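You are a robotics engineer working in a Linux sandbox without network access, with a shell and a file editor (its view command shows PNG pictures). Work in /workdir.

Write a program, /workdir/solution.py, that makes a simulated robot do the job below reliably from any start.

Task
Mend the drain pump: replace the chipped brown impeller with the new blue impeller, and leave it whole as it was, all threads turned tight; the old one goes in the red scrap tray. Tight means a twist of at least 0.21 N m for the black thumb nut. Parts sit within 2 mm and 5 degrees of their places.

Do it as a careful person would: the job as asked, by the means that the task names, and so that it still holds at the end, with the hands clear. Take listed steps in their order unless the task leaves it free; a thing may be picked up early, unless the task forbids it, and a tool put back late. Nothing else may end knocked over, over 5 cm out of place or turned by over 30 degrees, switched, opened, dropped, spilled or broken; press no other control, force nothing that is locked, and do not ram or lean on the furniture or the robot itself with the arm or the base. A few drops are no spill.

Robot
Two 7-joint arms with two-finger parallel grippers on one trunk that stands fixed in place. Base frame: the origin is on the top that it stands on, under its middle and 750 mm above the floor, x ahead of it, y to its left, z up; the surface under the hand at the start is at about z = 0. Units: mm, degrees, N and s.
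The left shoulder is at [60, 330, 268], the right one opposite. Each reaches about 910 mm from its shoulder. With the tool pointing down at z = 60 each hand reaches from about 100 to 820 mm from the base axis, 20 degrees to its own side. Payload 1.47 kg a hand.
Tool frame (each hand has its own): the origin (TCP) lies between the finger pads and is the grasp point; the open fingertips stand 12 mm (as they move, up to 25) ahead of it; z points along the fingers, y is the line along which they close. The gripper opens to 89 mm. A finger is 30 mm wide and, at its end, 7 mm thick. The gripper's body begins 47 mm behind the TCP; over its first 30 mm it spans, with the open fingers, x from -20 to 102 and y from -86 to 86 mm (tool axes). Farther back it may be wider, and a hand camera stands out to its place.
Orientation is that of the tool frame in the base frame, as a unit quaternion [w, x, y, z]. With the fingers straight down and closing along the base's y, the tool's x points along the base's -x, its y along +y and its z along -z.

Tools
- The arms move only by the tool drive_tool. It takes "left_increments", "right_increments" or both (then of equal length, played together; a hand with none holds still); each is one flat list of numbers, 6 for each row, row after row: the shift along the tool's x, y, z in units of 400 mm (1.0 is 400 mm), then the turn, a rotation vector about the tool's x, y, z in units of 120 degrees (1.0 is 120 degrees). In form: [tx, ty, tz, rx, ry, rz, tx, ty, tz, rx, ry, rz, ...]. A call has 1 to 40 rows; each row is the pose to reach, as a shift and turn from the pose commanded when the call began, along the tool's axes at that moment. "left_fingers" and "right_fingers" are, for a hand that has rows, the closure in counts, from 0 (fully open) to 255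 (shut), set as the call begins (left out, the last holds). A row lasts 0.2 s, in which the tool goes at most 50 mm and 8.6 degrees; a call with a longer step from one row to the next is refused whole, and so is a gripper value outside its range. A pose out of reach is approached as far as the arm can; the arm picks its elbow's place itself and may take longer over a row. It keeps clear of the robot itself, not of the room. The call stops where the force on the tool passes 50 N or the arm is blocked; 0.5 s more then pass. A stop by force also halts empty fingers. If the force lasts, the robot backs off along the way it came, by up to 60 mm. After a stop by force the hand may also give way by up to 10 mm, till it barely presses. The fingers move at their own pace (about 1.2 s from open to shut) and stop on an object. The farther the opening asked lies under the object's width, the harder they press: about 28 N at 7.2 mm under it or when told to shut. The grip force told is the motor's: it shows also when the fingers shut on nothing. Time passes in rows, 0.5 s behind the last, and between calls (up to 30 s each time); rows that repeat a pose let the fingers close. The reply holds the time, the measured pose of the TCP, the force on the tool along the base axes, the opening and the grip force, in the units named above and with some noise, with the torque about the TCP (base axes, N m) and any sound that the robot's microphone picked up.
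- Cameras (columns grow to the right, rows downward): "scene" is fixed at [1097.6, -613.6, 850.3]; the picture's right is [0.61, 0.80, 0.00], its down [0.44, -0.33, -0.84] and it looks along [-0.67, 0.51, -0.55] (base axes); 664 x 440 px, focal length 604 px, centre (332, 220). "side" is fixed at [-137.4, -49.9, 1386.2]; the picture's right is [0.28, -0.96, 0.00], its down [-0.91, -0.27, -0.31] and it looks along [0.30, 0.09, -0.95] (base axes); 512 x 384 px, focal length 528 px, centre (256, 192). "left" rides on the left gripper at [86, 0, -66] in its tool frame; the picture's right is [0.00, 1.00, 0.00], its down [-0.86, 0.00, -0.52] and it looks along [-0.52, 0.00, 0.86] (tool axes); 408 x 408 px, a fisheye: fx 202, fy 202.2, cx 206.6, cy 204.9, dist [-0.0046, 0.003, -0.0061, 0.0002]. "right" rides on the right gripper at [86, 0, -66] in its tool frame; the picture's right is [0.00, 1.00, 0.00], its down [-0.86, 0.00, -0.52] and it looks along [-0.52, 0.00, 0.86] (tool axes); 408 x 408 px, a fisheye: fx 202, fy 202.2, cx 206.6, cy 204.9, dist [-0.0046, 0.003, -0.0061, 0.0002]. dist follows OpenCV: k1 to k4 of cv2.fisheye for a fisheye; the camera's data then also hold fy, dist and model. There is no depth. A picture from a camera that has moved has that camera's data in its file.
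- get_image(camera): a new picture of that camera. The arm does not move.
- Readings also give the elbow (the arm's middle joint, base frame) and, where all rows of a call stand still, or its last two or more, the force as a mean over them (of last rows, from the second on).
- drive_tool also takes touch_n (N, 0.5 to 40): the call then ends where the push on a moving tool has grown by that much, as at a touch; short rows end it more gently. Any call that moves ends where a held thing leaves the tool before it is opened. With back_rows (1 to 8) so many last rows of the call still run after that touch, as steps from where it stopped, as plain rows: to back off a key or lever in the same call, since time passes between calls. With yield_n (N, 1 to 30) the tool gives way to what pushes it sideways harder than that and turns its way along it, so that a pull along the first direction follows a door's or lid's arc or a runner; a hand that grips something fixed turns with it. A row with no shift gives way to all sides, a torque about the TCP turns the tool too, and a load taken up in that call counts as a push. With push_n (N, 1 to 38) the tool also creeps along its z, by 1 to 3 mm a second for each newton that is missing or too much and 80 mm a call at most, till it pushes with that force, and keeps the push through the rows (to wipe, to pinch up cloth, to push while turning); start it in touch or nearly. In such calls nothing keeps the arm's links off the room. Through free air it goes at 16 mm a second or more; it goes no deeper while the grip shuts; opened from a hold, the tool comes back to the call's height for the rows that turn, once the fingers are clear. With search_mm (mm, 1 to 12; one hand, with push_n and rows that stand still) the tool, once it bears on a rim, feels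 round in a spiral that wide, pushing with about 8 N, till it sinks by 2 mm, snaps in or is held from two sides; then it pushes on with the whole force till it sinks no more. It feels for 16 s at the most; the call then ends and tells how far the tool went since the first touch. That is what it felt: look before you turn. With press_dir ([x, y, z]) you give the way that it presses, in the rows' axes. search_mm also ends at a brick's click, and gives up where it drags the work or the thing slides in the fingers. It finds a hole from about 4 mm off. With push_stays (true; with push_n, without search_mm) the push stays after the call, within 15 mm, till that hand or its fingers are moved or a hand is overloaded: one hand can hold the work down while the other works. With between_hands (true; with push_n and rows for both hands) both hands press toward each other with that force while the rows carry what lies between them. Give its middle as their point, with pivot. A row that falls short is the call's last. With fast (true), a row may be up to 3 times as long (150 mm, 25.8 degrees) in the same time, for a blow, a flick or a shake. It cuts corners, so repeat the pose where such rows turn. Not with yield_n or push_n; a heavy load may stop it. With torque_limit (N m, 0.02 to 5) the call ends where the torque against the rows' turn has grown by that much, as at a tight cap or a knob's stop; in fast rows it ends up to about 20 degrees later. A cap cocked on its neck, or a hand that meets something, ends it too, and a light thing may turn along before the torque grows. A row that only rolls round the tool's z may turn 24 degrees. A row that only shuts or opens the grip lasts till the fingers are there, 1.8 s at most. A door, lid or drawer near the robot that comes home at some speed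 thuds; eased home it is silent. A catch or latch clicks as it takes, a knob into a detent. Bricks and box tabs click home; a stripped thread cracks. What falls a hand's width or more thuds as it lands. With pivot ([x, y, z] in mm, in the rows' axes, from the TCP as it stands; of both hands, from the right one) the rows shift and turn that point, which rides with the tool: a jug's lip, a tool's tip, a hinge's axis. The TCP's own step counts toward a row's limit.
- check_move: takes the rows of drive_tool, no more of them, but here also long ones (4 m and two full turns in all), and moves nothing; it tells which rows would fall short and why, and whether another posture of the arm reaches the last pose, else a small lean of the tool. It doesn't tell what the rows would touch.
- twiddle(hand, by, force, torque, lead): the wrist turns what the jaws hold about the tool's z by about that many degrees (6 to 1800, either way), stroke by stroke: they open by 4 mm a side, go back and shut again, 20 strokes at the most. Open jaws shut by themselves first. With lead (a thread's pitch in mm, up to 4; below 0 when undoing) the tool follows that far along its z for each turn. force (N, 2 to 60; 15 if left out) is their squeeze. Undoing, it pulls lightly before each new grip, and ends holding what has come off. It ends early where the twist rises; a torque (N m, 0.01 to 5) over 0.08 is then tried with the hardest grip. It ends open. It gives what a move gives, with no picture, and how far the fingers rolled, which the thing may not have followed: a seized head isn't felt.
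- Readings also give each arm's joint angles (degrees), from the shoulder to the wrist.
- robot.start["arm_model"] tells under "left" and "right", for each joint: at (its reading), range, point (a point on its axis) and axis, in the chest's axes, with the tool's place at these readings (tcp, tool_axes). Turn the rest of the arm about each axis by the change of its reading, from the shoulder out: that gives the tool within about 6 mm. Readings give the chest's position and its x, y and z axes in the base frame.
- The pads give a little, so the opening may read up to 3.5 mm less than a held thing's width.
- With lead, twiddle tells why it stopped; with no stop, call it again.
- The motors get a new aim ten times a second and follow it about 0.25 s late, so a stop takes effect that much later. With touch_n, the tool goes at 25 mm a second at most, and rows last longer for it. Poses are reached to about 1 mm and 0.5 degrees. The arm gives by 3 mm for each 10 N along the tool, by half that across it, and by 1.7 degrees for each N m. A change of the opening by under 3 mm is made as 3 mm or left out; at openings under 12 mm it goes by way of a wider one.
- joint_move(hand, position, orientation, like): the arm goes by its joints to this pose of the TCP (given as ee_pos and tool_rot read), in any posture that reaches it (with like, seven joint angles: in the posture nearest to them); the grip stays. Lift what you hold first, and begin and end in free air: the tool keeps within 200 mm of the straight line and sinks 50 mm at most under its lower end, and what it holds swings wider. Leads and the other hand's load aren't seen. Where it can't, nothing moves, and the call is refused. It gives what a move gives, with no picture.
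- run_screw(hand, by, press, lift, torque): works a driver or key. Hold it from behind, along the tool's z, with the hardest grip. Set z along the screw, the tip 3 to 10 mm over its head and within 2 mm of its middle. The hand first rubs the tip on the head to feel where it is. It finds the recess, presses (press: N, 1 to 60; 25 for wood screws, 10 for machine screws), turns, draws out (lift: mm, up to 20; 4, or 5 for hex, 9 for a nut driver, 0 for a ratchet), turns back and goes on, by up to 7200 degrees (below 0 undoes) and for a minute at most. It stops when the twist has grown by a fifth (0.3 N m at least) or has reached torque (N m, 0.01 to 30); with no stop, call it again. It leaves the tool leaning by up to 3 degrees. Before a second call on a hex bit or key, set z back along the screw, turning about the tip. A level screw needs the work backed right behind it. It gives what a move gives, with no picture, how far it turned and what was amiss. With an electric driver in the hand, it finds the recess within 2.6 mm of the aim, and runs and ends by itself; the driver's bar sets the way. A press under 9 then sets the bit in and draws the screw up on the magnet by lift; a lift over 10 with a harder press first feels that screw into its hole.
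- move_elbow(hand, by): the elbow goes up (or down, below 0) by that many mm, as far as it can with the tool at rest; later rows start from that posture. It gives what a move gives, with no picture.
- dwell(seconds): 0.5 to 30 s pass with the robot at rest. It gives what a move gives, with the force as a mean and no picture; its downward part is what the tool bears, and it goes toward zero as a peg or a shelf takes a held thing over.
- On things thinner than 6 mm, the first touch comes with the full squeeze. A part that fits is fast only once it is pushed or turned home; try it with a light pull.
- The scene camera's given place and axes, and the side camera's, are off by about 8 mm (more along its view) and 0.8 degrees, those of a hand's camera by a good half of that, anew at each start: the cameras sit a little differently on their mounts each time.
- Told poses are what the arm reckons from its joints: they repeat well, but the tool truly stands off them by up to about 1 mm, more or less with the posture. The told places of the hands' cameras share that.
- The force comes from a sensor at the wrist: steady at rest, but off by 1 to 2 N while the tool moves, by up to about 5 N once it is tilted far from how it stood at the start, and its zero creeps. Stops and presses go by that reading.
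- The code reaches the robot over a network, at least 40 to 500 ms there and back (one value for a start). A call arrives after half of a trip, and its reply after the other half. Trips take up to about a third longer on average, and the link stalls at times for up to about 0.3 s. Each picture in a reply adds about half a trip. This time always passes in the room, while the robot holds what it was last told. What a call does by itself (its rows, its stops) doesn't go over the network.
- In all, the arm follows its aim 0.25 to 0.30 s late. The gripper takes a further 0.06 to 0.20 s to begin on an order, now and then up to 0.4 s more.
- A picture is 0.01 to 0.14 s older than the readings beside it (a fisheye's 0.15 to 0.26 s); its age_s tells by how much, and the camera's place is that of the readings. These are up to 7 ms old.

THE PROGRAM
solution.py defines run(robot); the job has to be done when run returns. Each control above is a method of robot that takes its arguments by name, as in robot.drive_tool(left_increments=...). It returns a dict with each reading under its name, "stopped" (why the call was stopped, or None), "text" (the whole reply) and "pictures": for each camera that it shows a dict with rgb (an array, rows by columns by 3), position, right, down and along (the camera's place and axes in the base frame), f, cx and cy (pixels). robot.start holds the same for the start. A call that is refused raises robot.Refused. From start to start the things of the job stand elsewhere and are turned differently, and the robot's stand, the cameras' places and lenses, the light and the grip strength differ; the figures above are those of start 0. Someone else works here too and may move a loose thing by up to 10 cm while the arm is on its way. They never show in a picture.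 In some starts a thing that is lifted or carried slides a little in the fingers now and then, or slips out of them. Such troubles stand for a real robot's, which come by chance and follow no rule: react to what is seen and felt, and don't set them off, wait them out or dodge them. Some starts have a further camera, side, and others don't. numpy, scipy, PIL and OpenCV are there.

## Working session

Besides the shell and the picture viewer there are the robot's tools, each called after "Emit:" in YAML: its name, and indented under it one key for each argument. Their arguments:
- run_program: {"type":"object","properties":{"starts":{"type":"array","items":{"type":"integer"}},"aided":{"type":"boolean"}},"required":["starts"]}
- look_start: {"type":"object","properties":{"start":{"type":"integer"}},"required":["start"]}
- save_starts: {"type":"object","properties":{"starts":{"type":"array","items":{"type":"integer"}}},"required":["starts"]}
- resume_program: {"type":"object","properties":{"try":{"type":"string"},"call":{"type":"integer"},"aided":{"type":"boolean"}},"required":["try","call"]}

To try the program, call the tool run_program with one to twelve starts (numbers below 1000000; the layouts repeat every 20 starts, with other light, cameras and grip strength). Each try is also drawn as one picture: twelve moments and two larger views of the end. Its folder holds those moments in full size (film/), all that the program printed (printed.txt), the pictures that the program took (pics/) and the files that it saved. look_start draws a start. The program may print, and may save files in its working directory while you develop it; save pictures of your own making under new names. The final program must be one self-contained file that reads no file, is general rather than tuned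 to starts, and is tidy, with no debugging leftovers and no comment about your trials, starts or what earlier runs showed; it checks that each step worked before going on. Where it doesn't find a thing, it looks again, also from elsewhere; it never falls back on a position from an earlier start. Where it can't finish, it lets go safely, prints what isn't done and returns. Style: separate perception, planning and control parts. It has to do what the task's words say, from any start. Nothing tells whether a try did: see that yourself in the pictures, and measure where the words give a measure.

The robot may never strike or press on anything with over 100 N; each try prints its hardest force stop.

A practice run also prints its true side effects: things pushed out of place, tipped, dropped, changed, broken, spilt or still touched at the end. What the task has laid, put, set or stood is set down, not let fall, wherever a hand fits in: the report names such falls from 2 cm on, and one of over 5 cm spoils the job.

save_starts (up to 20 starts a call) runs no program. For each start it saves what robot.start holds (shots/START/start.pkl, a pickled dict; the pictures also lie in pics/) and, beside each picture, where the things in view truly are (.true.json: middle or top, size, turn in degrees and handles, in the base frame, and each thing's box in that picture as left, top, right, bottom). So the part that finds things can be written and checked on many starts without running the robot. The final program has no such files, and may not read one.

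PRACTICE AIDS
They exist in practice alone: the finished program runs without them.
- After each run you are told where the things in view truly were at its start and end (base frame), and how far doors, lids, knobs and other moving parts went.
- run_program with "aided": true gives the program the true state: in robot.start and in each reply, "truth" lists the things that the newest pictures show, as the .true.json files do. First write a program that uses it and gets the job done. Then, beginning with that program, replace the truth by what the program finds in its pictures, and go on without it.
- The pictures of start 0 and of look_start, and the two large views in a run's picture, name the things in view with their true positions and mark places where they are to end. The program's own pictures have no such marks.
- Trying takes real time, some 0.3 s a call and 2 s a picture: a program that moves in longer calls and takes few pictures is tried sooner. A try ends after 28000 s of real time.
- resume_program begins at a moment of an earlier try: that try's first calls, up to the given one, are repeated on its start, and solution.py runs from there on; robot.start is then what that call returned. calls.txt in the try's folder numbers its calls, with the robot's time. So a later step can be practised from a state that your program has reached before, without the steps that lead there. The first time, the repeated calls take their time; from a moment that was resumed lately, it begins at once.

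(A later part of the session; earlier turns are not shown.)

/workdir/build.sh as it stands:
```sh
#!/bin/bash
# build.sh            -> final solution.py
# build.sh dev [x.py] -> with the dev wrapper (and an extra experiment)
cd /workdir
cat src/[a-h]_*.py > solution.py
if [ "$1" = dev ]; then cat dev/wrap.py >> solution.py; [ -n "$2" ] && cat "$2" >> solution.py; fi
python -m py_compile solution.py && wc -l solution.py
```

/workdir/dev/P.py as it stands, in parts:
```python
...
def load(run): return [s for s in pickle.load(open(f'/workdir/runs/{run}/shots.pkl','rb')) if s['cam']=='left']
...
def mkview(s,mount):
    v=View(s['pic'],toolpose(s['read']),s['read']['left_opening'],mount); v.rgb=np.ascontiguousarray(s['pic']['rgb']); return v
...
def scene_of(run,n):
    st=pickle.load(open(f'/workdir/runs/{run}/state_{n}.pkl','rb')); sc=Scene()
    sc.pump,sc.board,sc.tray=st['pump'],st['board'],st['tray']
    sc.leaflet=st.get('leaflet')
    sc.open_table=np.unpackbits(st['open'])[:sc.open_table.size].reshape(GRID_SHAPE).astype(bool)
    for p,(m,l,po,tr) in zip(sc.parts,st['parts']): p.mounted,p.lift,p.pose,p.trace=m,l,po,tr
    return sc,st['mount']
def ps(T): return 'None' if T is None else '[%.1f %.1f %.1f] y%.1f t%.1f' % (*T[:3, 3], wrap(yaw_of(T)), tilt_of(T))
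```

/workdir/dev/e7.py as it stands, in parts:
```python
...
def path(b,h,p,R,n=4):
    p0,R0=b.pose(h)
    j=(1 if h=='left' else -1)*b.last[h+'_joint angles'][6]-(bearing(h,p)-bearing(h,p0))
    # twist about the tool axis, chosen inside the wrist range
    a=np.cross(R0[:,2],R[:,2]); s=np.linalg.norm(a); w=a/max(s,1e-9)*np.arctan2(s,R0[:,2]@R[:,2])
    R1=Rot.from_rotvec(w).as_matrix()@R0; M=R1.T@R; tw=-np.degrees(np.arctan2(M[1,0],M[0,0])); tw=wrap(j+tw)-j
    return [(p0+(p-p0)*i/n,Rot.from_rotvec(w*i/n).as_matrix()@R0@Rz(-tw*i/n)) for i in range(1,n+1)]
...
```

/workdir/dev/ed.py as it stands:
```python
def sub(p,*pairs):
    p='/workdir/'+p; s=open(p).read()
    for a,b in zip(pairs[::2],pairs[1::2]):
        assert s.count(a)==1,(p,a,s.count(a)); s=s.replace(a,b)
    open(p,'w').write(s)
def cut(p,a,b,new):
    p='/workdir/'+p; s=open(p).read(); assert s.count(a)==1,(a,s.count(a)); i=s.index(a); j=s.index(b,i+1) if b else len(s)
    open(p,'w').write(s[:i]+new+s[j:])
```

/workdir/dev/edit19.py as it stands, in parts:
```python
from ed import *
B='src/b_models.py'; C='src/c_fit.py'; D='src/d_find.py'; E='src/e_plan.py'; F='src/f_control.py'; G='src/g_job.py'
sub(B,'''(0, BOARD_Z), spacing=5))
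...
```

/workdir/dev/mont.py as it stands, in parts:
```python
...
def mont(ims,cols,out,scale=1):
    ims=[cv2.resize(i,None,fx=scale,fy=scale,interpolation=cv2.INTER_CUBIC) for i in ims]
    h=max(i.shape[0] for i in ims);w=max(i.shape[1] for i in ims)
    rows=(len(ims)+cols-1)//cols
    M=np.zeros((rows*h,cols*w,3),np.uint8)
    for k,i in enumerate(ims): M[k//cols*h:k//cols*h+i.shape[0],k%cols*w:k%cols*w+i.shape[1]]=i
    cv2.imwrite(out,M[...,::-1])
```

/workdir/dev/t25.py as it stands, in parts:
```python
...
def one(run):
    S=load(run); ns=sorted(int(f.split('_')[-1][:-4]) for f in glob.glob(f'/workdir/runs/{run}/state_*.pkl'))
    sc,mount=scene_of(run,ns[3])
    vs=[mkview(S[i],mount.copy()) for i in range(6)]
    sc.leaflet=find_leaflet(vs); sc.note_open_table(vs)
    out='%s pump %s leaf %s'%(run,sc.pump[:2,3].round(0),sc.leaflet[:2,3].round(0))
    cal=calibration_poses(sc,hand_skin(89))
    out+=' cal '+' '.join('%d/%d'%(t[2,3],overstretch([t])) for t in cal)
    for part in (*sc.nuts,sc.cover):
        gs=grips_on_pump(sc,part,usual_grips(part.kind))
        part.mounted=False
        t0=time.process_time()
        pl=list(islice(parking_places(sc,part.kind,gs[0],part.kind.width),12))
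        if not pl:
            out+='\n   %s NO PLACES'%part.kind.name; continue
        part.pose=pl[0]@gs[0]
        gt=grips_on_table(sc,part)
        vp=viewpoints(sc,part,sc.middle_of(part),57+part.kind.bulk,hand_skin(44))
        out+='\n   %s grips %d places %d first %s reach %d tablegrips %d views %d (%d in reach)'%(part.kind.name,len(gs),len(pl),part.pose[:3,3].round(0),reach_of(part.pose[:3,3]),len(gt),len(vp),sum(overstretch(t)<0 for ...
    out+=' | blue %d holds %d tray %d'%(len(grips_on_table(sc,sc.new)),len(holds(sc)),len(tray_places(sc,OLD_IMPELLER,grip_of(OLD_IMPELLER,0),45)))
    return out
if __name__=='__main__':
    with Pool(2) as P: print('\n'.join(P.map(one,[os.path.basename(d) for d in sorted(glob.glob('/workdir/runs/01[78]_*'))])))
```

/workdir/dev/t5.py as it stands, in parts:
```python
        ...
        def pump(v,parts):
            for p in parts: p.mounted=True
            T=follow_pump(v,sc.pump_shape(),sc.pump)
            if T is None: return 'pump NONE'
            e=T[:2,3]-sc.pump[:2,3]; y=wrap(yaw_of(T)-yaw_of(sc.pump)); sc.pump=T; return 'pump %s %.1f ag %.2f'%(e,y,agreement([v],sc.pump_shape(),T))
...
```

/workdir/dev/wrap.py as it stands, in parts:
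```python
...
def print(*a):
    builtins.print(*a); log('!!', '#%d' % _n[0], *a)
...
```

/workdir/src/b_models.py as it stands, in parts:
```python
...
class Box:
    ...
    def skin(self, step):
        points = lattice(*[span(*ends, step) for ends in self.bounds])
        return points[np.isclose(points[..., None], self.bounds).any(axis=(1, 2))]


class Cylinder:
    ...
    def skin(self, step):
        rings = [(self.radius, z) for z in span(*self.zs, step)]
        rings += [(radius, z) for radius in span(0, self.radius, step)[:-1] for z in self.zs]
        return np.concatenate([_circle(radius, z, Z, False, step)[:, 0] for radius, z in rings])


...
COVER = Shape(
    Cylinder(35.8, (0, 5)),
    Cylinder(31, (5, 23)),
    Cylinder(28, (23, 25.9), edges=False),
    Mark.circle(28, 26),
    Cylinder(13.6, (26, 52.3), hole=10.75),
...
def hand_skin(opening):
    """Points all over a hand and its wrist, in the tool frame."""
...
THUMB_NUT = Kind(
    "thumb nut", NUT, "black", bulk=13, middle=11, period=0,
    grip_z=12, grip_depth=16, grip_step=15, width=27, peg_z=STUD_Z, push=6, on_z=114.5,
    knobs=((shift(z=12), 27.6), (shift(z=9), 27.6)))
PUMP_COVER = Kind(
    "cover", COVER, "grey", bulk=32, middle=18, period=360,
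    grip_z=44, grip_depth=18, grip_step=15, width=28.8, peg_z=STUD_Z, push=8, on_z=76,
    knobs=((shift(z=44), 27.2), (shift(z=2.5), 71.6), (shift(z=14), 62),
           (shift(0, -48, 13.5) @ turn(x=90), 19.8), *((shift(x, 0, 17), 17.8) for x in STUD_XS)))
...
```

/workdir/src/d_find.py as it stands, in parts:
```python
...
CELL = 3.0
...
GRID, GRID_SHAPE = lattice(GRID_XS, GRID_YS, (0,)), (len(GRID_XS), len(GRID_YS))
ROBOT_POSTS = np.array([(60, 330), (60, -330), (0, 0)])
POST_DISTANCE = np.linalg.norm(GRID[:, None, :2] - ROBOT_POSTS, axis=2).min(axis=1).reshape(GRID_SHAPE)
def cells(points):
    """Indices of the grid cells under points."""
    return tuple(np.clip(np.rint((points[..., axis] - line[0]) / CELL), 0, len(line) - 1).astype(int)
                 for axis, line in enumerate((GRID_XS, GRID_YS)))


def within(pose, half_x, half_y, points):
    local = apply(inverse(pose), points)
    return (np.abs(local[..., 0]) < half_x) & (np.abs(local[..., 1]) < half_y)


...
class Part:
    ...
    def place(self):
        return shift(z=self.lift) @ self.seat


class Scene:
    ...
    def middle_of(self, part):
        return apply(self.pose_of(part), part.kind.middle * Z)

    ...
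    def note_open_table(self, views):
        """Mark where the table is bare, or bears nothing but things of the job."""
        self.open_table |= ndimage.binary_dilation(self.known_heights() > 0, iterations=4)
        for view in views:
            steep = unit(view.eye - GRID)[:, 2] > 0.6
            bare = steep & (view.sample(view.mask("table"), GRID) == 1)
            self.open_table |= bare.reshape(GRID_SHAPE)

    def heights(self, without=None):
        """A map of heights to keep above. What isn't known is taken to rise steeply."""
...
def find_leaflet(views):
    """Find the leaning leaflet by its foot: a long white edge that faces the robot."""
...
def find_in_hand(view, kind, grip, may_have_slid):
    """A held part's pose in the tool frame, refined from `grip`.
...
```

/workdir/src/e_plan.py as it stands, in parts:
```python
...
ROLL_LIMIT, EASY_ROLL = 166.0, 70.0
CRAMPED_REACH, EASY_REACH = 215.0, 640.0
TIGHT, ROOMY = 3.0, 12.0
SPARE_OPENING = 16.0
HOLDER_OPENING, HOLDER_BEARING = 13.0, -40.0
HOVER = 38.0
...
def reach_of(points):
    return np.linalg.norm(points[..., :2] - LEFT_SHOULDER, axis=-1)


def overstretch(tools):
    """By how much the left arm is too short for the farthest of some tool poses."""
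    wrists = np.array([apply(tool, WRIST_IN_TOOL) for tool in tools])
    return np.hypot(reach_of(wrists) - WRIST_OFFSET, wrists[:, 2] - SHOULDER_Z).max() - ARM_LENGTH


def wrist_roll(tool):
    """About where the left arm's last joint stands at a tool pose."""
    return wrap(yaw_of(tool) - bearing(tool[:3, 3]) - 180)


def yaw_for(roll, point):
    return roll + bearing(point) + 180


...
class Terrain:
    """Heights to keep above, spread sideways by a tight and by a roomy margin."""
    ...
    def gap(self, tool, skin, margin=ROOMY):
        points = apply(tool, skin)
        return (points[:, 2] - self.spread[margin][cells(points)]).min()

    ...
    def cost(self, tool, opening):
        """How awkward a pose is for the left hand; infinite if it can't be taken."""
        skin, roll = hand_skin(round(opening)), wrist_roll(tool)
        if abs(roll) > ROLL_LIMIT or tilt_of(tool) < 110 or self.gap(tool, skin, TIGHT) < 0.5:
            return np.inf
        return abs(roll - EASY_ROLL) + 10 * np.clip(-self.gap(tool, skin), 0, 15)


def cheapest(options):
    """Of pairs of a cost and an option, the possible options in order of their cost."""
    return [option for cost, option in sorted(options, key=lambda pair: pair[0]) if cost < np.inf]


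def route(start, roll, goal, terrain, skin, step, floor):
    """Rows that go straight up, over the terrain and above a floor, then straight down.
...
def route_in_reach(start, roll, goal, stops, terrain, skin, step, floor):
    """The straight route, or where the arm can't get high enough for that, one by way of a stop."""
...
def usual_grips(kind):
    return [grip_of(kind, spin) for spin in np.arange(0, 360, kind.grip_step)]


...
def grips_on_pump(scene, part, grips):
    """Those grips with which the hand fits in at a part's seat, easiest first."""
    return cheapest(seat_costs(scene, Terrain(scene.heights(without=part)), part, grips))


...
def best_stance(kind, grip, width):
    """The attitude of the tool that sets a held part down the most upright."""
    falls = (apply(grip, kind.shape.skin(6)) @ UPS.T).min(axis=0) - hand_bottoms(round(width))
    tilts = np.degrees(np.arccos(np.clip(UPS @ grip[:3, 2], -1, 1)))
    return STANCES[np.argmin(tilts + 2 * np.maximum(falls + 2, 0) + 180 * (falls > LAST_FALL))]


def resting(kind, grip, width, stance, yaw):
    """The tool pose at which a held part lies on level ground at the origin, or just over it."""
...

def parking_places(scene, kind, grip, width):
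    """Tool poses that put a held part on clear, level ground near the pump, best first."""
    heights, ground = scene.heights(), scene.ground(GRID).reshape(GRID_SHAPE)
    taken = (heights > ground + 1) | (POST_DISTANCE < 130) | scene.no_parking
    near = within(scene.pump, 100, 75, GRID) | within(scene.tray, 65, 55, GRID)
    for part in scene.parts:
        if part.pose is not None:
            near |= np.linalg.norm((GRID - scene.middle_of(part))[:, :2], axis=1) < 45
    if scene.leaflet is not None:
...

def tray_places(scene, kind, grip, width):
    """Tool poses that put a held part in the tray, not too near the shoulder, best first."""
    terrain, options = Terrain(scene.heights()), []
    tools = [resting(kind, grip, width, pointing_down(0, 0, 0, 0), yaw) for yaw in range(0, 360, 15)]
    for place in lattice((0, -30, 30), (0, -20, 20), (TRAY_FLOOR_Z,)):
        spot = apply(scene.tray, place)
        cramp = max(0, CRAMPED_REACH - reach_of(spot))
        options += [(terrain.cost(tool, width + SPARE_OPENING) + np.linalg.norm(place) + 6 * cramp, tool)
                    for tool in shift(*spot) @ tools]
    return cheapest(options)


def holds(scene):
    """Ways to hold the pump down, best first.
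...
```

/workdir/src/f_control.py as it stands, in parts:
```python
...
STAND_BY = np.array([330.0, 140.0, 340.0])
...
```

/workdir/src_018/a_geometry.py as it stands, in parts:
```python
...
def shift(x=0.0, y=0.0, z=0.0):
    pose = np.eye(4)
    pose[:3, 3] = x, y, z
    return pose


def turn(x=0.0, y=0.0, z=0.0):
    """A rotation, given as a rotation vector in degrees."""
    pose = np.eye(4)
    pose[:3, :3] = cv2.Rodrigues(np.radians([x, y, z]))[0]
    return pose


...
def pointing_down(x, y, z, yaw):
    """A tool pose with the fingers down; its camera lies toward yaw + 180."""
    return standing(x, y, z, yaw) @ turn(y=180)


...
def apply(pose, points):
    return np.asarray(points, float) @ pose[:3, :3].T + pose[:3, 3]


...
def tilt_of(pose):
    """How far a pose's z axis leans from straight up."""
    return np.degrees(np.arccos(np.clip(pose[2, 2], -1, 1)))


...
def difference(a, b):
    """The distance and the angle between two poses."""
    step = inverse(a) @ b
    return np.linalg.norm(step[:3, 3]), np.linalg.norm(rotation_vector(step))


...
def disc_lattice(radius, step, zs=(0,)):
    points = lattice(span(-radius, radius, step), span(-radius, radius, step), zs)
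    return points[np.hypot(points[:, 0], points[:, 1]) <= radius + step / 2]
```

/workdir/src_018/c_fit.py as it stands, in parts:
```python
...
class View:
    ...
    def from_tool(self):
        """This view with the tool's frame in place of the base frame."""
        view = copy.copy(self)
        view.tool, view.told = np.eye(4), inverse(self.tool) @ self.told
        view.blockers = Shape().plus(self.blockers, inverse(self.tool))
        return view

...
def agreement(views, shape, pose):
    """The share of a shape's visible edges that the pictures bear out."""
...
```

View /workdir/v/m.png

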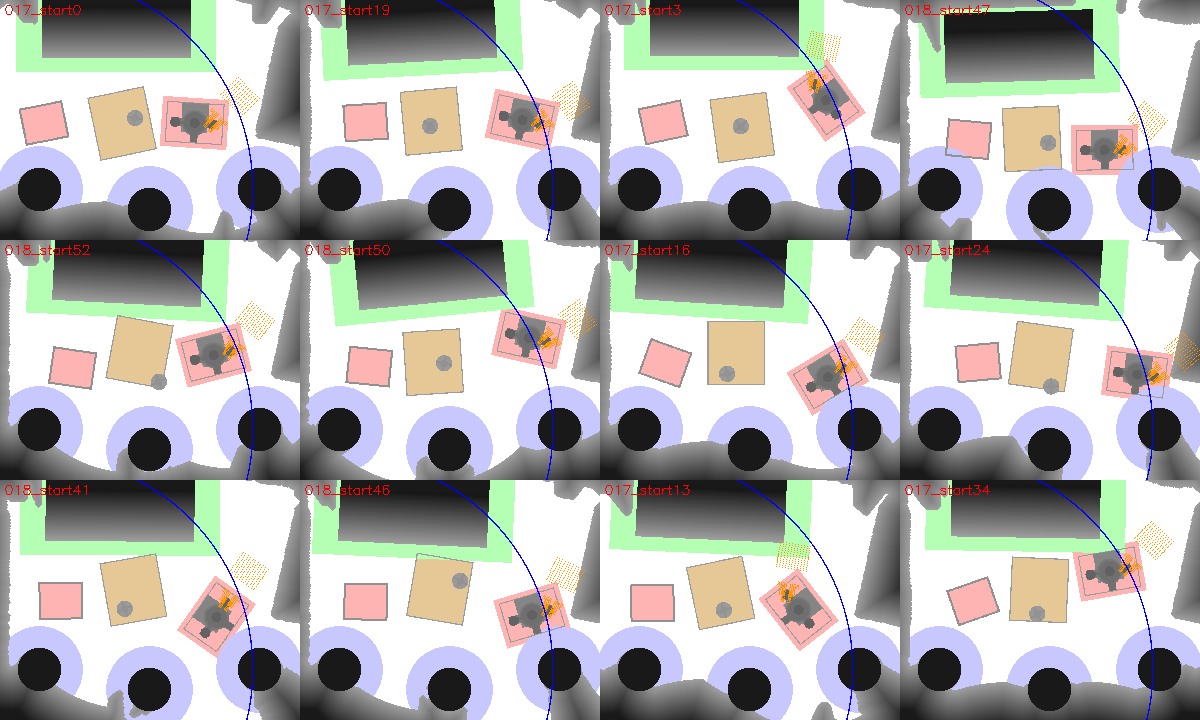

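```bash
cd /workdir/dev; cp -r ../src ../src_019pre; cat > edit19c.py <<'EOF'
from ed import *
cut('src/e_plan.py','def parking_places(','def tray_places(','''def taken_ground(scene):
    """Grid cells on which nothing can be parked."""
    taken = (scene.heights().ravel() > scene.ground(GRID) + 1) | (GRID[:, 0] < ROBOT_POSTS[0, 0])
    taken |= within(scene.pump, 100, 75, GRID) | within(scene.tray, 65, 55, GRID)
    taken = taken.reshape(GRID_SHAPE) | (POST_DISTANCE < 130) | scene.no_parking
    holder = apply(holds(scene)[0][0], hand_skin(HOLDER_OPENING))
    taken[cells(holder[holder[:, 2] < 100])] = True
    return taken


def spared_ground(scene, kind):
    """Grid cells that are better left free: round loose parts, at the leaflet and for the cover."""
    spared = np.zeros(len(GRID), bool)
    for part in scene.parts:
        if part.pose is not None:
            spared |= np.linalg.norm((GRID - scene.middle_of(part))[:, :2], axis=1) < 45
    if scene.leaflet is not None:
        spared |= within(scene.leaflet @ shift(x=100), 150, 300, GRID)
    if kind is THUMB_NUT and scene.cover.mounted:
        for grip in grips_on_pump(scene, scene.cover, usual_grips(PUMP_COVER))[:1]:
            for tool in islice(parking_places(scene, PUMP_COVER, grip, PUMP_COVER.width), 1):
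                spared |= within(tool @ grip, 85, 70, GRID)
    return spared.reshape(GRID_SHAPE)


def parking_places(scene, kind, grip, width):
    """Tool poses that put a held part on clear, level ground near the pump, best first."""
    taken, spared = taken_ground(scene), spared_ground(scene, kind)
    room = CELL * ndimage.distance_transform_edt(~taken)
    ease = CELL * (ndimage.distance_transform_edt(~(taken | spared))
                   - ndimage.distance_transform_edt(spared))
    ground, terrain = scene.ground(GRID).reshape(GRID_SHAPE), Terrain(scene.heights())

    centre, stance = scene.pump[:3, 3], best_stance(kind, grip, width)
    wanted = 28 if tilt_of(stance @ grip) < 20 else 60
    spots = centre + disc_lattice(450, 10)
    spots = spots[(reach_of(spots) < EASY_REACH) & (room[cells(spots)] > kind.bulk)]
    spots[:, 2] = scene.ground(spots)
    distances = sum(share * np.linalg.norm(spots - pose[:3, 3], axis=1)
                    for share, pose in ((1, scene.pump), (0.5, scene.board)))
    distances += 6 * np.maximum(CRAMPED_REACH - reach_of(spots), 0)
    easy_roll = EASY_ROLL if tilt_of(stance) > 150 else 0
    options = []
    for roll in range(-80, 150, 20):
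        tool = resting(kind, grip, width, stance, yaw_for(roll, centre))
        under = cells(spots[:, None] + apply(tool @ grip, kind.shape.skin(12)))
        fits = (room[under].min(axis=1) > 8) & (np.ptp(ground[under], axis=1) == 0)
        costs = distances + 8 * np.maximum(wanted - ease[under].min(axis=1), 0)
        costs += 0.3 * abs(roll - easy_roll)
        options += [(cost, (spot, tool)) for cost, spot in zip(costs[fits], spots[fits])]
    offered, opening = [], round(width + SPARE_OPENING)
    for tool in (shift(*spot) @ tool for spot, tool in cheapest(options)):
        if (all(max(difference(tool, other)) > 40 for other in offered)
                and terrain.cost(tool, opening) < np.inf
                and all(terrain.gap(tool @ shift(z=-back), hand_skin(opening)) > 0
                        for back in (0, HOVER))):
            offered.append(tool)
            yield tool


''')
EOF
python3 edit19c.py
python3 - <<'EOF'
s=open('t25.py').read()
s=s.replace("out+='\\n   %s grips %d places %d first %s reach %d tablegrips %d views %d (%d in reach)'%(part.kind.name,len(gs),len(pl),part.pose[:3,3].round(0),reach_of(part.pose[:3,3]),len(gt),len(vp),sum(overstretch(t)<0 for t in vp))",
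"out+=' | %s n%d %s r%d g%d %.1fs'%(part.kind.name[:5],len(pl),part.pose[:3,3].round(0).astype(int),reach_of(part.pose[:3,3]),len(gt),time.process_time()-t0)")
s=s.replace("    out+=' cal '+' '.join('%d/%d'%(t[2,3],overstretch([t])) for t in cal)\n","")
s=s.replace("out='%s pump %s leaf %s'%(run,sc.pump[:2,3].round(0),sc.leaflet[:2,3].round(0))","out=run")
s=s.replace("    return out\n","""    h=sc.heights(); g=sc.ground(GRID).reshape(GRID_SHAPE)
    im=np.full((*GRID_SHAPE,3),255,np.uint8); im[g>0]=(230,200,150); t=h>g+1; im[t]=(np.clip(160-h[t]/2,0,255))[:,None]
    for p in sc.parts:
        if p.pose is not None: im[cells(apply(p.pose,p.kind.shape.skin()))]=(0,0,255) if p is sc.new else (255,0,0)
    im[(np.abs(reach_of(GRID)-EASY_REACH)<2).reshape(GRID_SHAPE)]=(0,0,255)
    im=np.ascontiguousarray(im[50:240,90:360][::-1,::-1]); cv2.putText(im,run,(4,14),0,0.45,(255,0,0),1)
    return out,im
""")
s=s[:s.index("    with Pool")]+"""    runs=[os.path.basename(d) for d in sorted(glob.glob('/workdir/runs/01[78]_*'))]
    runs=list({int(r.split('start')[1])%20:r for r in runs}.values())
    with Pool(2) as P: R=P.map(one,runs)
    print('\\n'.join(r[0] for r in R)); mont([r[1] for r in R],5,'/workdir/v/m.png')
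"""
open('t25.py','w').write(s)
EOF
time timeout 550 python3 t25.py
```

```text
017_start0 | thumb n12 [ 370 -135    0] r558 g16 1.7s | thumb n12 [ 120 -125    0] r459 g27 3.2s | cover n12 [230 115   8] r274 g60 1.8s | blue 6 holds 18 tray 25
017_start13 | thumb n12 [339 -38   0] r461 g33 1.7s | thumb n12 [169 -28   0] r373 g21 2.0s | cover n12 [ 329 -248    0] r637 g60 0.9s | blue 12 holds 18 tray 29
017_start15 | thumb n12 [ 360 -198    0] r607 g43 1.5s | thumb n12 [360 102   8] r377 g66 1.8s | cover n12 [190  82   0] r280 g60 1.0s | blue 12 holds 18 tray 27
017_start16 | thumb n12 [177 -85   0] r431 g33 1.6s | thumb n12 [277  -5   8] r399 g66 3.1s | cover n12 [ 327 -135    0] r536 g63 1.9s | blue 12 holds 18 tray 20
017_start18 | thumb n12 [306  51   8] r371 g60 1.9s | thumb n12 [206  41   8] r323 g66 1.7s | cover n12 [ 166 -129    0] r470 g63 1.9s | blue 12 holds 18 tray 21
017_start19 | thumb n12 [318 -79   0] r483 g30 1.8s | thumb n12 [318  11   8] r410 g66 2.4s | cover n12 [ 148 -139    0] r477 g63 0.5s | blue 12 holds 18 tray 26
018_start44 | thumb n12 [ 274 -123    0] r501 g30 1.1s | thumb n12 [ 184 -113    0] r460 g54 1.3s | cover n12 [294  17   8] r391 g48 0.6s | blue 12 holds 18 tray 29
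018_start3 | thumb n12 [ 318 -100    0] r500 g27 1.2s | thumb n12 [308 -20   8] r428 g66 1.5s | cover n12 [ 198 -150    0] r498 g63 0.9s | blue 9 holds 18 tray 28
018_start54 | thumb n12 [314 -11   8] r425 g51 2.2s | thumb n12 [344  69   8] r385 g66 1.1s | cover n12 [ 204 -141    0] r492 g60 0.8s | blue 9 holds 18 tray 28
018_start57 | thumb n12 [209 -85   0] r440 g51 1.3s | thumb n12 [ 209 -175    0] r526 g42 1.5s | cover n12 [319  45   8] r384 g63 0.7s | blue 12 holds 18 tray 32
017_start8 | thumb n12 [261 -41   0] r421 g27 1.4s | thumb n12 [251 109   8] r292 g69 1.3s | cover n12 [ 281 -261    0] r630 g63 0.8s | blue 12 holds 18 tray 16
017_start9 | thumb n12 [407 -50   0] r514 g33 1.3s | thumb n12 [367  40   8] r421 g66 1.1s | cover n12 [227 -90   0] r451 g66 0.7s | blue 12 holds 18 tray 25
018_start41 | thumb n12 [167 -41   0] r386 g42 2.2s | thumb n12 [317  29   8] r395 g66 1.3s | cover n12 [317 -91   0] r493 g63 1.5s | blue 9 holds 18 tray 27
018_start42 | thumb n12 [368 -48   0] r487 g31 1.9s | thumb n12 [258  92   8] r309 g66 2.3s | cover n12 [178 -38   0] r386 g30 0.5s | blue 9 holds 18 tray 21
018_start45 | thumb n12 [206  -6   0] r366 g53 2.0s | thumb n12 [356  74   8] r391 g66 1.9s | cover n12 [356 -46   0] r478 g60 0.9s | blue 12 holds 18 tray 24
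018_start46 | thumb n12 [223 -98   0] r458 g30 1.9s | thumb n12 [ 133 -118    0] r453 g45 1.3s | cover n12 [ 323 -148    0] r545 g57 1.5s | blue 12 holds 18 tray 23
018_start47 | thumb n12 [249  75   8] r317 g66 0.9s | thumb n12 [159  85   8] r264 g54 1.2s | cover n12 [ 309 -175    0] r563 g60 1.1s | blue 9 holds 18 tray 21
018_start50 | thumb n12 [335 -89   0] r500 g33 1.3s | thumb n12 [305  91   8] r341 g66 1.8s | cover n12 [ 215 -149    0] r503 g66 1.3s | blue 12 holds 18 tray 26
018_start51 | thumb n12 [326 -62   0] r473 g30 2.0s | thumb n12 [ 396 -212    0] r637 g28 1.0s | cover n12 [ 156 -132    0] r471 g63 0.6s | blue 9 holds 18 tray 23
018_start52 | thumb n12 [ 143 -122    0] r459 g51 1.2s | thumb n12 [163  78   0] r272 g63 1.4s | cover n12 [303  28   8] r387 g63 0.9s | blue 9 holds 18 tray 27
real	1m20.722s
user	2m34.187s
sys	0m0.917s
```

View /workdir/v/m.png

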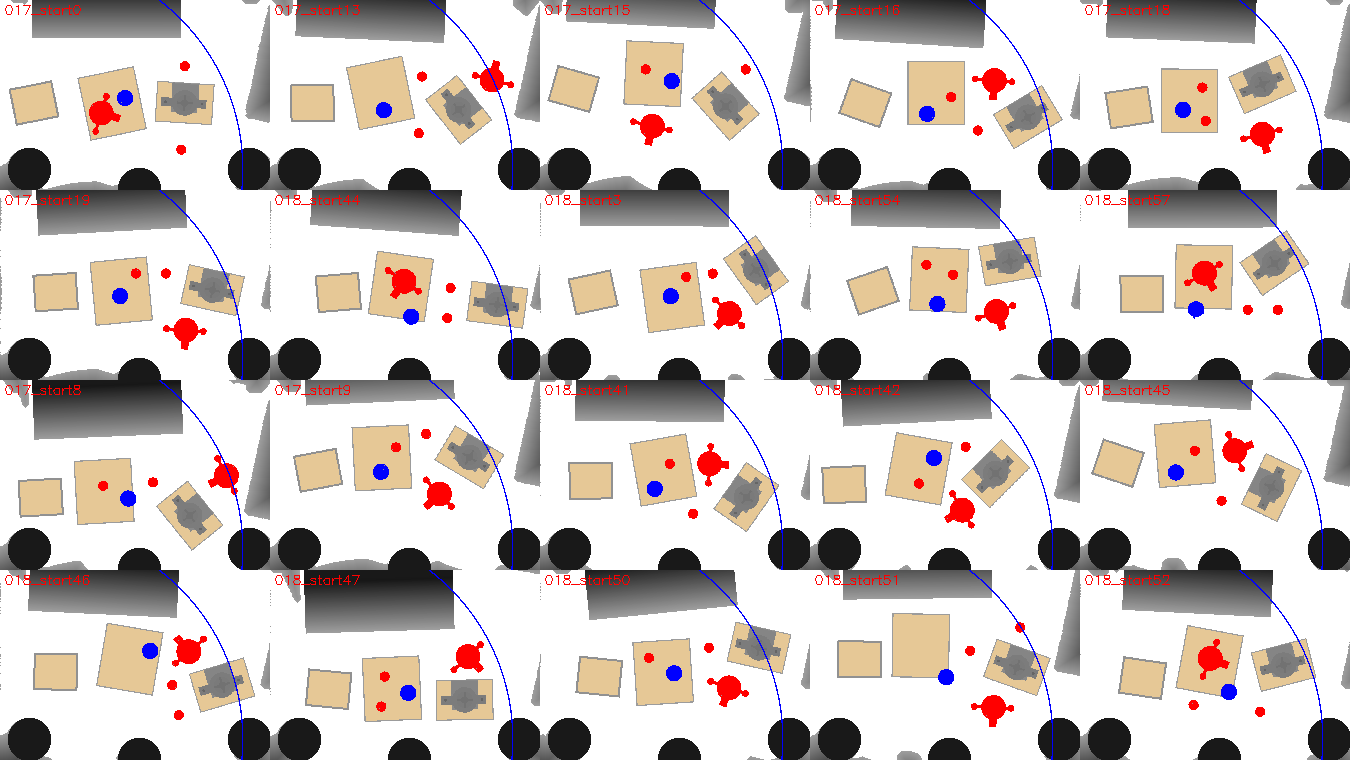

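```bash
cd /workdir/dev; cat > edit19d.py <<'EOF'
from ed import *
sub('src/e_plan.py',
'''    distances += 6 * np.maximum(CRAMPED_REACH - reach_of(spots), 0)
''','''    distances += 4 * np.abs(reach_of(spots) - np.clip(reach_of(spots), CRAMPED_REACH, EASY_REACH))
''',
'CRAMPED_REACH, EASY_REACH = 215.0, 640.0','CRAMPED_REACH, EASY_REACH, FAR_REACH = 215.0, 540.0, 650.0',
'(reach_of(spots) < EASY_REACH)','(reach_of(spots) < FAR_REACH)')
EOF
python3 edit19d.py; timeout 500 python3 t25.py | cut -c1-150; grep -n "find_in_hand" ../runs/018_start41/log.txt | cut -c1-200; grep -n "pic4[5-9] " ../runs/018_start41/log.txt | cut -c1-200
```

```text
017_start0 | thumb n12 [ 120 -125    0] r459 g27 2.3s | thumb n12 [370 -85   0] r518 g27 1.6s | cover n12 [230 115   8] r274 g60 1.2s | blue 6 holds 1
017_start13 | thumb n12 [169 -38   0] r383 g12 1.4s | thumb n12 [349 -48   0] r475 g39 1.6s | cover n12 [319  62   8] r372 g60 1.4s | blue 4 holds 18 
017_start15 | thumb n12 [360 102   8] r377 g66 1.3s | thumb n12 [180 -38   0] r387 g21 1.5s | cover n12 [190  92   0] r271 g60 0.9s | blue 12 holds 18
017_start16 | thumb n12 [177 -85   0] r431 g33 1.9s | thumb n12 [277  -5   8] r399 g66 1.4s | cover n12 [ 327 -135    0] r536 g63 0.8s | blue 12 holds
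017_start18 | thumb n12 [306  51   8] r371 g60 1.5s | thumb n12 [206  41   8] r323 g66 1.3s | cover n12 [ 166 -129    0] r470 g63 1.2s | blue 12 holds
017_start19 | thumb n12 [318 -79   0] r483 g30 1.2s | thumb n12 [318  11   8] r410 g66 1.3s | cover n12 [ 148 -139    0] r477 g63 1.1s | blue 12 holds
018_start44 | thumb n12 [ 274 -123    0] r501 g30 1.8s | thumb n12 [ 184 -113    0] r460 g54 1.5s | cover n12 [294  17   8] r391 g48 1.6s | blue 12 ho
018_start3 | thumb n12 [ 318 -100    0] r500 g27 1.2s | thumb n12 [308 -20   8] r428 g66 1.7s | cover n12 [ 198 -150    0] r498 g63 1.4s | blue 9 hold
018_start54 | thumb n12 [314 -11   8] r425 g51 1.7s | thumb n12 [344  69   8] r385 g66 2.8s | cover n12 [ 204 -141    0] r492 g60 1.9s | blue 9 holds 
018_start57 | thumb n12 [209 -85   0] r440 g51 1.5s | thumb n12 [ 209 -175    0] r526 g42 3.0s | cover n12 [319  45   8] r384 g63 1.0s | blue 12 holds
017_start8 | thumb n12 [251 109   8] r292 g66 1.5s | thumb n12 [171  99   8] r256 g66 1.9s | cover n12 [301 -31   0] r434 g63 0.7s | blue 12 holds 18 
017_start9 | thumb n12 [407 -50   0] r514 g33 3.0s | thumb n12 [367  40   8] r421 g66 3.0s | cover n12 [227 -90   0] r451 g66 0.8s | blue 12 holds 18 
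018_start41 | thumb n12 [167 -41   0] r386 g42 1.4s | thumb n12 [317  29   8] r395 g66 3.2s | cover n12 [317 -91   0] r493 g63 0.7s | blue 9 holds 18 
018_start42 | thumb n12 [368 -48   0] r487 g31 1.3s | thumb n12 [258  92   8] r309 g66 2.1s | cover n12 [178 -38   0] r386 g30 1.5s | blue 9 holds 18 
018_start45 | thumb n12 [206  -6   0] r366 g53 1.2s | thumb n12 [356  74   8] r391 g66 1.4s | cover n12 [356 -46   0] r478 g60 0.6s | blue 12 holds 18
018_start46 | thumb n12 [ 313 -138    0] r532 g48 1.5s | thumb n12 [253  12   8] r372 g66 3.3s | cover n12 [193 -88   0] r438 g48 0.8s | blue 12 holds
018_start47 | thumb n12 [249  75   8] r317 g66 1.1s | thumb n12 [159  85   8] r264 g54 1.6s | cover n12 [ 309 -145    0] r536 g63 1.3s | blue 9 holds 
018_start50 | thumb n12 [335 -89   0] r500 g33 1.1s | thumb n12 [305  91   8] r341 g66 1.5s | cover n12 [ 215 -149    0] r503 g66 0.7s | blue 12 holds
018_start51 | thumb n12 [326 -62   0] r473 g30 1.4s | thumb n12 [326  48   8] r387 g66 1.3s | cover n12 [ 156 -132    0] r471 g63 0.7s | blue 9 holds 
018_start52 | thumb n12 [ 143 -122    0] r459 g51 1.4s | thumb n12 [163  78   0] r272 g63 1.3s | cover n12 [303  28   8] r387 g63 0.6s | blue 9 holds 
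225:  * find_in_hand blue impeller slid=False [0.6 -0.5 27.7] y-180.0 t179.7 -> [1.2 -0.2 27.7] y-179.9 t178.9 ag 0.72 world [242.7 74.1 8.0] y21.9 t0.9 0.1s
231:  * find_in_hand blue impeller slid=True [1.2 -0.2 27.7] y-179.9 t178.9 -> [1.2 0.1 27.2] y179.9 t178.5 ag 0.62 world [216.9 -201.3 140.7] y-34.5 t0.5 0.1s
235:  * find_in_hand blue impeller slid=True [1.2 0.1 27.2] y179.9 t178.5 -> [1.2 0.4 27.2] y179.7 t178.2 ag 0.64 world [217.6 -201.0 94.1] y-34.8 t0.7 0.1s
306:  * find_in_hand cover slid=False [0.4 -0.3 63.1] y-179.7 t179.8 -> [0.7 -0.2 63.1] y-179.8 t179.8 ag 0.70 world [458.0 -185.2 0.0] y27.3 t0.2 0.1s
312:  * find_in_hand cover slid=True [0.7 -0.2 63.1] y-179.8 t179.8 -> [0.7 0.2 64.2] y178.2 t179.4 ag 0.57 world [216.7 -203.3 138.0] y-32.5 t1.0 0.1s
316:  * find_in_hand cover slid=True [0.7 0.2 64.2] y178.2 t179.4 -> [0.7 0.1 64.3] y178.1 t179.5 ag 0.56 world [217.7 -200.7 123.9] y-34.8 t0.1 0.1s
354:  * find_in_hand cover slid=False [0.5 0.0 61.9] y-135.3 t179.7 -> [0.8 -0.5 61.9] y-134.8 t179.4 ag 0.72 world [299.7 38.0 8.0] y-57.9 t0.3 0.1s
360:  * find_in_hand cover slid=True [0.8 -0.5 61.9] y-134.8 t179.4 -> [0.8 -0.4 61.5] y-134.9 t179.3 ag 0.66 world [217.4 -202.2 139.2] y-34.9 t0.3 0.1s
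364:  * find_in_hand cover slid=True [0.8 -0.4 61.5] y-134.9 t179.3 -> [0.8 -0.0 61.6] y-134.8 t179.3 ag 0.70 world [218.0 -200.4 123.8] y-34.8 t0.3 0.1s
390:  * find_in_hand thumb nut slid=False [0.4 -0.1 27.9] y-165.0 t179.8 -> [0.4 -0.0 27.9] y-165.0 t179.7 ag 0.71 world [277.2 -95.2 0.0] y3.2 t0.2 0.1s
395:  * find_in_hand thumb nut slid=True [0.4 -0.0 27.9] y-150.0 t179.7 -> [0.4 0.0 27.6] y-150.0 t179.6 ag 0.80 world [260.5 -229.6 139.7] y-35.0 t0.2 0.1s
399:  * find_in_hand thumb nut slid=True [0.4 0.0 27.6] y-150.0 t179.6 -> [0.4 -0.2 27.7] y-150.0 t179.2 ag 0.78 world [260.3 -230.1 124.2] y-35.0 t0.4 0.1s
459:  * find_in_hand thumb nut slid=False [-0.3 0.4 28.4] y-165.0 t180.0 -> [-0.5 -0.0 28.4] y-165.0 t179.6 ag 0.72 world [352.2 -139.6 0.0] y6.7 t0.4 0.1s
465:  * find_in_hand thumb nut slid=True [-0.5 -0.0 28.4] y-150.0 t179.6 -> [-0.5 0.1 28.3] y-150.0 t179.4 ag 0.83 world [169.7 -167.2 139.4] y-34.8 t0.2 0.1s
469:  * find_in_hand thumb nut slid=True [-0.5 0.1 28.3] y-150.0 t179.4 -> [-0.5 -0.0 28.4] y-150.0 t179.5 ag 0.83 world [169.8 -167.0 123.4] y-35.4 t0.1 0.1s
301:#229 pic45 motor 218,-201,59 -35 0; blue 218,-201,81 -35 0; cover 462,-199,26 27 0; nut 353,-140,9 -48 0; nut 278,-95,9 51 0; brown 266,268,14 -135 0
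305:#232 pic46 motor 218,-201,59 -35 0; blue 218,-201,81 -35 0; cover 462,-199,26 27 0; nut 353,-140,9 -48 0; nut 278,-95,9 51 0; brown 266,268,14 -135 0
311:#237 pic47 motor 218,-201,59 -35 0; blue 218,-201,81 -35 0; cover 206,-211,164 -39 1; nut 353,-140,9 -48 0; nut 278,-95,9 51 0; brown 266,268,14 -135 0
315:#239 pic48 motor 218,-201,59 -35 0; blue 218,-201,81 -35 0; cover 207,-209,150 -41 0; nut 353,-140,9 -48 0; nut 278,-95,9 51 0; brown 266,268,14 -135 0
333:#254 pic49 motor 218,-201,59 -35 0; blue 218,-201,82 -35 0; cover 286,33,34 -57 0; nut 353,-140,9 -48 0; nut 278,-95,9 51 0; brown 266,268,14 -135 0
```

```bash
cd /workdir/dev; python3 - <<'EOF'
from ed import *
sub('src/e_plan.py','''    """Grid cells that are better left free: round loose parts, at the leaflet and for the cover."""
    spared = np.zeros(len(GRID), bool)
''','''    """Grid cells that are better left free: close to other things, and the cover's place."""
    spared = POST_DISTANCE.ravel() < 150
''')
EOF
cat > t27.py <<'EOF'
from P import *
run='018_start41'; S=load(run); ns=sorted(int(f.split('_')[-1][:-4]) for f in glob.glob(f'/workdir/runs/{run}/state_*.pkl'))
sc,mount=scene_of(run,ns[4])
g=shift(0.7,-0.2,63.1)@turn(z=-179.8+180)@turn(x=180)
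print(ps(g))
for i in (47,48):
    v=mkview(S[i],mount); t0=time.process_time(); r=find_in_hand(v,PUMP_COVER,g,True)
    print(i,ps(r),ps(v.tool@r),agreement([v.from_tool()],COVER,r),time.process_time()-t0); g=r
# the detour
run='018_start52'; S=load(run); ns=sorted(int(f.split('_')[-1][:-4]) for f in glob.glob(f'/workdir/runs/{run}/state_*.pkl'))
sc,mount=scene_of(run,ns[6]); print([ps(p.pose) for p in sc.parts])
vs=[mkview(S[i],mount.copy()) for i in range(6)]; sc.leaflet=find_leaflet(vs); sc.note_open_table(vs)
ter=Terrain(sc.heights()+18)
for yaw in (0,90,180,270):
  start=pointing_down(500,-240,110,yaw); goal=pointing_down(*STAND_BY,yaw_for(60,STAND_BY))
  skin=hand_skin(44)
  for f in (lambda:route(start,wrist_roll(start),goal,ter,skin,42,110),lambda:route_in_reach(start,wrist_roll(start),goal,[sc.pump[:3,3],sc.board[:3,3]],ter,skin,42,110)):
    rows=f(); print(yaw,len(rows),'%.0f'%overstretch(rows),'gap %.0f'%min(Terrain(sc.heights()).gap(r,skin) for r in rows),[tuple(r[:3,3].round().astype(int).tolist()) for r in rows[::max(1,len(rows)//6)]])
EOF
python3 t27.py
```

```text
[0.7 -0.2 63.1] y-179.8 t180.0
47 [0.7 0.1 64.1] y-175.4 t179.5 [216.7 -203.3 138.1] y-38.9 t0.8 0.7158541016032394 0.184926143
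48 [0.7 0.1 64.1] y-175.5 t179.7 [217.7 -200.8 124.1] y-41.3 t0.2 0.7147026846766829 0.17963709799999994
['[297.2 -12.3 8.0] y6.1 t0.0', '[403.3 -176.7 0.0] y5.5 t0.0', '[507.8 -236.6 0.0] y-71.6 t0.0', 'None', '[202.6 -28.2 8.0] y23.8 t0.0']
0 34 13 gap -5 [(500, -240, 133), (482, -199, 153), (451, -131, 185), (421, -64, 135), (391, 4, 110), (360, 72, 110), (338, 122, 264)]
0 34 13 gap -5 [(500, -240, 133), (482, -199, 153), (451, -131, 185), (421, -64, 135), (391, 4, 110), (360, 72, 110), (338, 122, 264)]
90 23 5 gap 18 [(500, -240, 110), (490, -217, 176), (462, -154, 209), (427, -77, 185), (391, 4, 122), (354, 86, 113), (342, 113, 227), (330, 140, 340)]
90 23 5 gap 18 [(500, -240, 110), (490, -217, 176), (462, -154, 209), (427, -77, 185), (391, 4, 122), (354, 86, 113), (342, 113, 227), (330, 140, 340)]
180 22 17 gap -1 [(500, -240, 138), (496, -231, 203), (460, -150, 242), (421, -64, 179), (385, 18, 111), (350, 95, 151), (338, 122, 264), (330, 140, 340)]
180 28 13 gap -5 [(500, -240, 133), (447, -228, 110), (298, -196, 143), (284, -192, 143), (301, -70, 111), (322, 81, 113), (327, 120, 264)]
270 21 25 gap -45 [(500, -240, 142), (500, -240, 205), (455, -140, 200), (417, -55, 133), (370, 50, 110), (346, 104, 189), (334, 131, 302)]
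270 21 25 gap -45 [(500, -240, 142), (500, -240, 205), (455, -140, 200), (417, -55, 133), (370, 50, 110), (346, 104, 189), (334, 131, 302)]
```

```bash
cd /workdir; ./build.sh; python3 dev/names.py; cat dev/names.py; awk 'length>100{print FILENAME": "FNR": "length}' src/*.py | wc -l;  awk 'length>104{print FILENAME": "FNR": "$0}' src/*.py
```

```text
2167 solution.py
undefined {}
unused []
unknown attrs []
long [936, 938, 995, 1162, 1242, 1267, 1375, 1629, 1851]
import ast,builtins,sys
src=open('/workdir/solution.py').read(); t=ast.parse(src)
defined=set(dir(builtins)); used={}; attrs=set(); attr_used=set(); tops=set()
for n in ast.walk(t):
    if isinstance(n,(ast.FunctionDef,ast.ClassDef)): defined.add(n.name); attrs.add(n.name)
    elif isinstance(n,ast.arg): defined.add(n.arg)
    elif isinstance(n,ast.alias): defined.add((n.asname or n.name).split('.')[0]); tops.add((n.asname or n.name).split('.')[0])
    elif isinstance(n,ast.ExceptHandler) and n.name: defined.add(n.name)
    elif isinstance(n,ast.Name):
        if isinstance(n.ctx,ast.Store): defined.add(n.id); tops.add(n.id)
        else: used.setdefault(n.id,n.lineno)
    elif isinstance(n,ast.Attribute):
        (attrs if isinstance(n.ctx,ast.Store) else attr_used).add(n.attr)
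print('undefined',{k:v for k,v in used.items() if k not in defined})
print('unused',sorted(x for x in (attrs|tops) if x not in used and x not in attr_used and not x.startswith('_')))
own=[(n.attr,n.lineno) for n in ast.walk(t) if isinstance(n,ast.Attribute) and ast.unparse(n.value).split('.')[-1] in('self','hand','holder','scene','lookout','part','kind','view','terrain') and n.attr not in attrs and n.attr not in tops]
print('unknown attrs',own)
print('long',[i+1 for i,l in enumerate(src.split('\n')) if len(l)>104][:40])
27
src/d_find.py: 259:     tipped = [nudged(pose @ middle, np.r_[0, 0, 0, tip]) @ inverse(middle) for tip in disc_lattice(10, 5)]
src/d_find.py: 261:             for guess in best_slides(views, kind.shape, guesses, disc_lattice(4, 1, (-4, -2, 0, 2, 4)), 2)]
src/d_find.py: 318:             poses = [pose for search in searches for pose in poses_at(views, scene, kind, spot, *search)]
src/e_plan.py: 123:         via = standing(*stop[:2], floor, bearing(stop) - bearing(goal[:3, 3])) @ shift(*-goal[:3, 3]) @ goal
src/e_plan.py: 203:     return cost if min(*gaps, 6 + terrain.gap(drawn_out, part.kind.shape.skin(6), TIGHT)) > 0 else np.inf
src/e_plan.py: 228:                 yield abs(x) + 2 * (16 - depth) + 0.3 * abs(pitch) + 60 * abs(y_up) + lever / 2, grip, width
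src/e_plan.py: 336:         options += [(terrain.cost(tool, width + SPARE_OPENING) + np.linalg.norm(place) + 6 * cramp, tool)
src/f_control.py: 228:         return next((option for option in islice(options, 30) if self.can_reach(*poses_of(option))), None)
src/g_job.py: 104:                 if None not in lifts and np.ptp(lifts) < 2 and max(lifts) < part.kind.on_z - part.seat[2, 3]:
```

```bash
cd /workdir; awk 'length>100{print FILENAME": "FNR": "$0}' src/*.py
```

```text
src/d_find.py: 13: POST_DISTANCE = np.linalg.norm(GRID[:, None, :2] - ROBOT_POSTS, axis=2).min(axis=1).reshape(GRID_SHAPE)
src/d_find.py: 18:     return tuple(np.clip(np.rint((points[..., axis] - line[0]) / CELL), 0, len(line) - 1).astype(int)
src/d_find.py: 69:         things += [(part.kind.shape, self.pose_of(part)) for part in self.parts if part is not without]
src/d_find.py: 217:         best = merit.reshape(-1, len(heights)).argmax(axis=1) + np.arange(len(pixels)) * len(heights)
src/d_find.py: 245:     pose = fit(views, shape, pose @ middle, (4, 4, 2, 10, 10, 10), (5, 4, 3, 2, 2)) @ inverse(middle)
src/d_find.py: 259:     tipped = [nudged(pose @ middle, np.r_[0, 0, 0, tip]) @ inverse(middle) for tip in disc_lattice(10, 5)]
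src/d_find.py: 261:             for guess in best_slides(views, kind.shape, guesses, disc_lattice(4, 1, (-4, -2, 0, 2, 4)), 2)]
src/d_find.py: 291:             spots = spots[np.linalg.norm(spots - scene.middle_of(other), axis=1) > other.kind.bulk + 4]
src/d_find.py: 305:         return (match(views, scene, kind, pose) - 0.3) * np.sqrt(edge_count(views, kind.shape, pose))
src/d_find.py: 318:             poses = [pose for search in searches for pose in poses_at(views, scene, kind, spot, *search)]
src/e_plan.py: 123:         via = standing(*stop[:2], floor, bearing(stop) - bearing(goal[:3, 3])) @ shift(*-goal[:3, 3]) @ goal
src/e_plan.py: 203:     return cost if min(*gaps, 6 + terrain.gap(drawn_out, part.kind.shape.skin(6), TIGHT)) > 0 else np.inf
src/e_plan.py: 207:     """Whether both pads close on a part, given by points in the tool frame, and nothing else does."""
src/e_plan.py: 226:             grip = inverse(jaws @ turn(y=down + pitch) @ shift(x, 0, depth - fingertip_reach(width)))
src/e_plan.py: 228:                 yield abs(x) + 2 * (16 - depth) + 0.3 * abs(pitch) + 60 * abs(y_up) + lever / 2, grip, width
src/e_plan.py: 332:     tools = [resting(kind, grip, width, pointing_down(0, 0, 0, 0), yaw) for yaw in range(0, 360, 15)]
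src/e_plan.py: 336:         options += [(terrain.cost(tool, width + SPARE_OPENING) + np.linalg.norm(place) + 6 * cramp, tool)
src/e_plan.py: 356:             tool = stud @ turn(z=swing) @ turn(y=45) @ pointing_down(0, 0, 0, 180) @ shift(-15, 0, -25)
src/f_control.py: 198:         return route_in_reach(self.aim, self.roll, goal, stops, Terrain(heights), self.skin(opening),
src/f_control.py: 228:         return next((option for option in islice(options, 30) if self.can_reach(*poses_of(option))), None)
src/f_control.py: 300:         sweep = azimuth(HOLDER_ASIDE[:2] - RIGHT_SHOULDER) - azimuth(self.aim[:2, 3] - RIGHT_SHOULDER)
src/g_job.py: 89:         for centre in spread([trace, *(pose[:3, 3] for pose in (scene.pump, scene.board, scene.tray))],
src/g_job.py: 104:                 if None not in lifts and np.ptp(lifts) < 2 and max(lifts) < part.kind.on_z - part.seat[2, 3]:
src/g_job.py: 179:         print("Not done: " + "; ".join(step[0] for step in steps) if steps else "The pump is mended.")
src/g_job.py: 312:             return all(max(difference(poses_of(option)[1], tool)) > 15 for tool in self.failed_picks)
src/g_job.py: 339:         if not hand.feel(shift(z=-12) @ tool, TOUCH_FORCE) or (hand.pose - tool)[2, 3] > LONGEST_SLIDE:
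src/g_job.py: 411:             stopped = self.hand.twiddle(by=1800, force=20, lead=THREAD_PITCH, torque=TIGHTENING_TORQUE)
```

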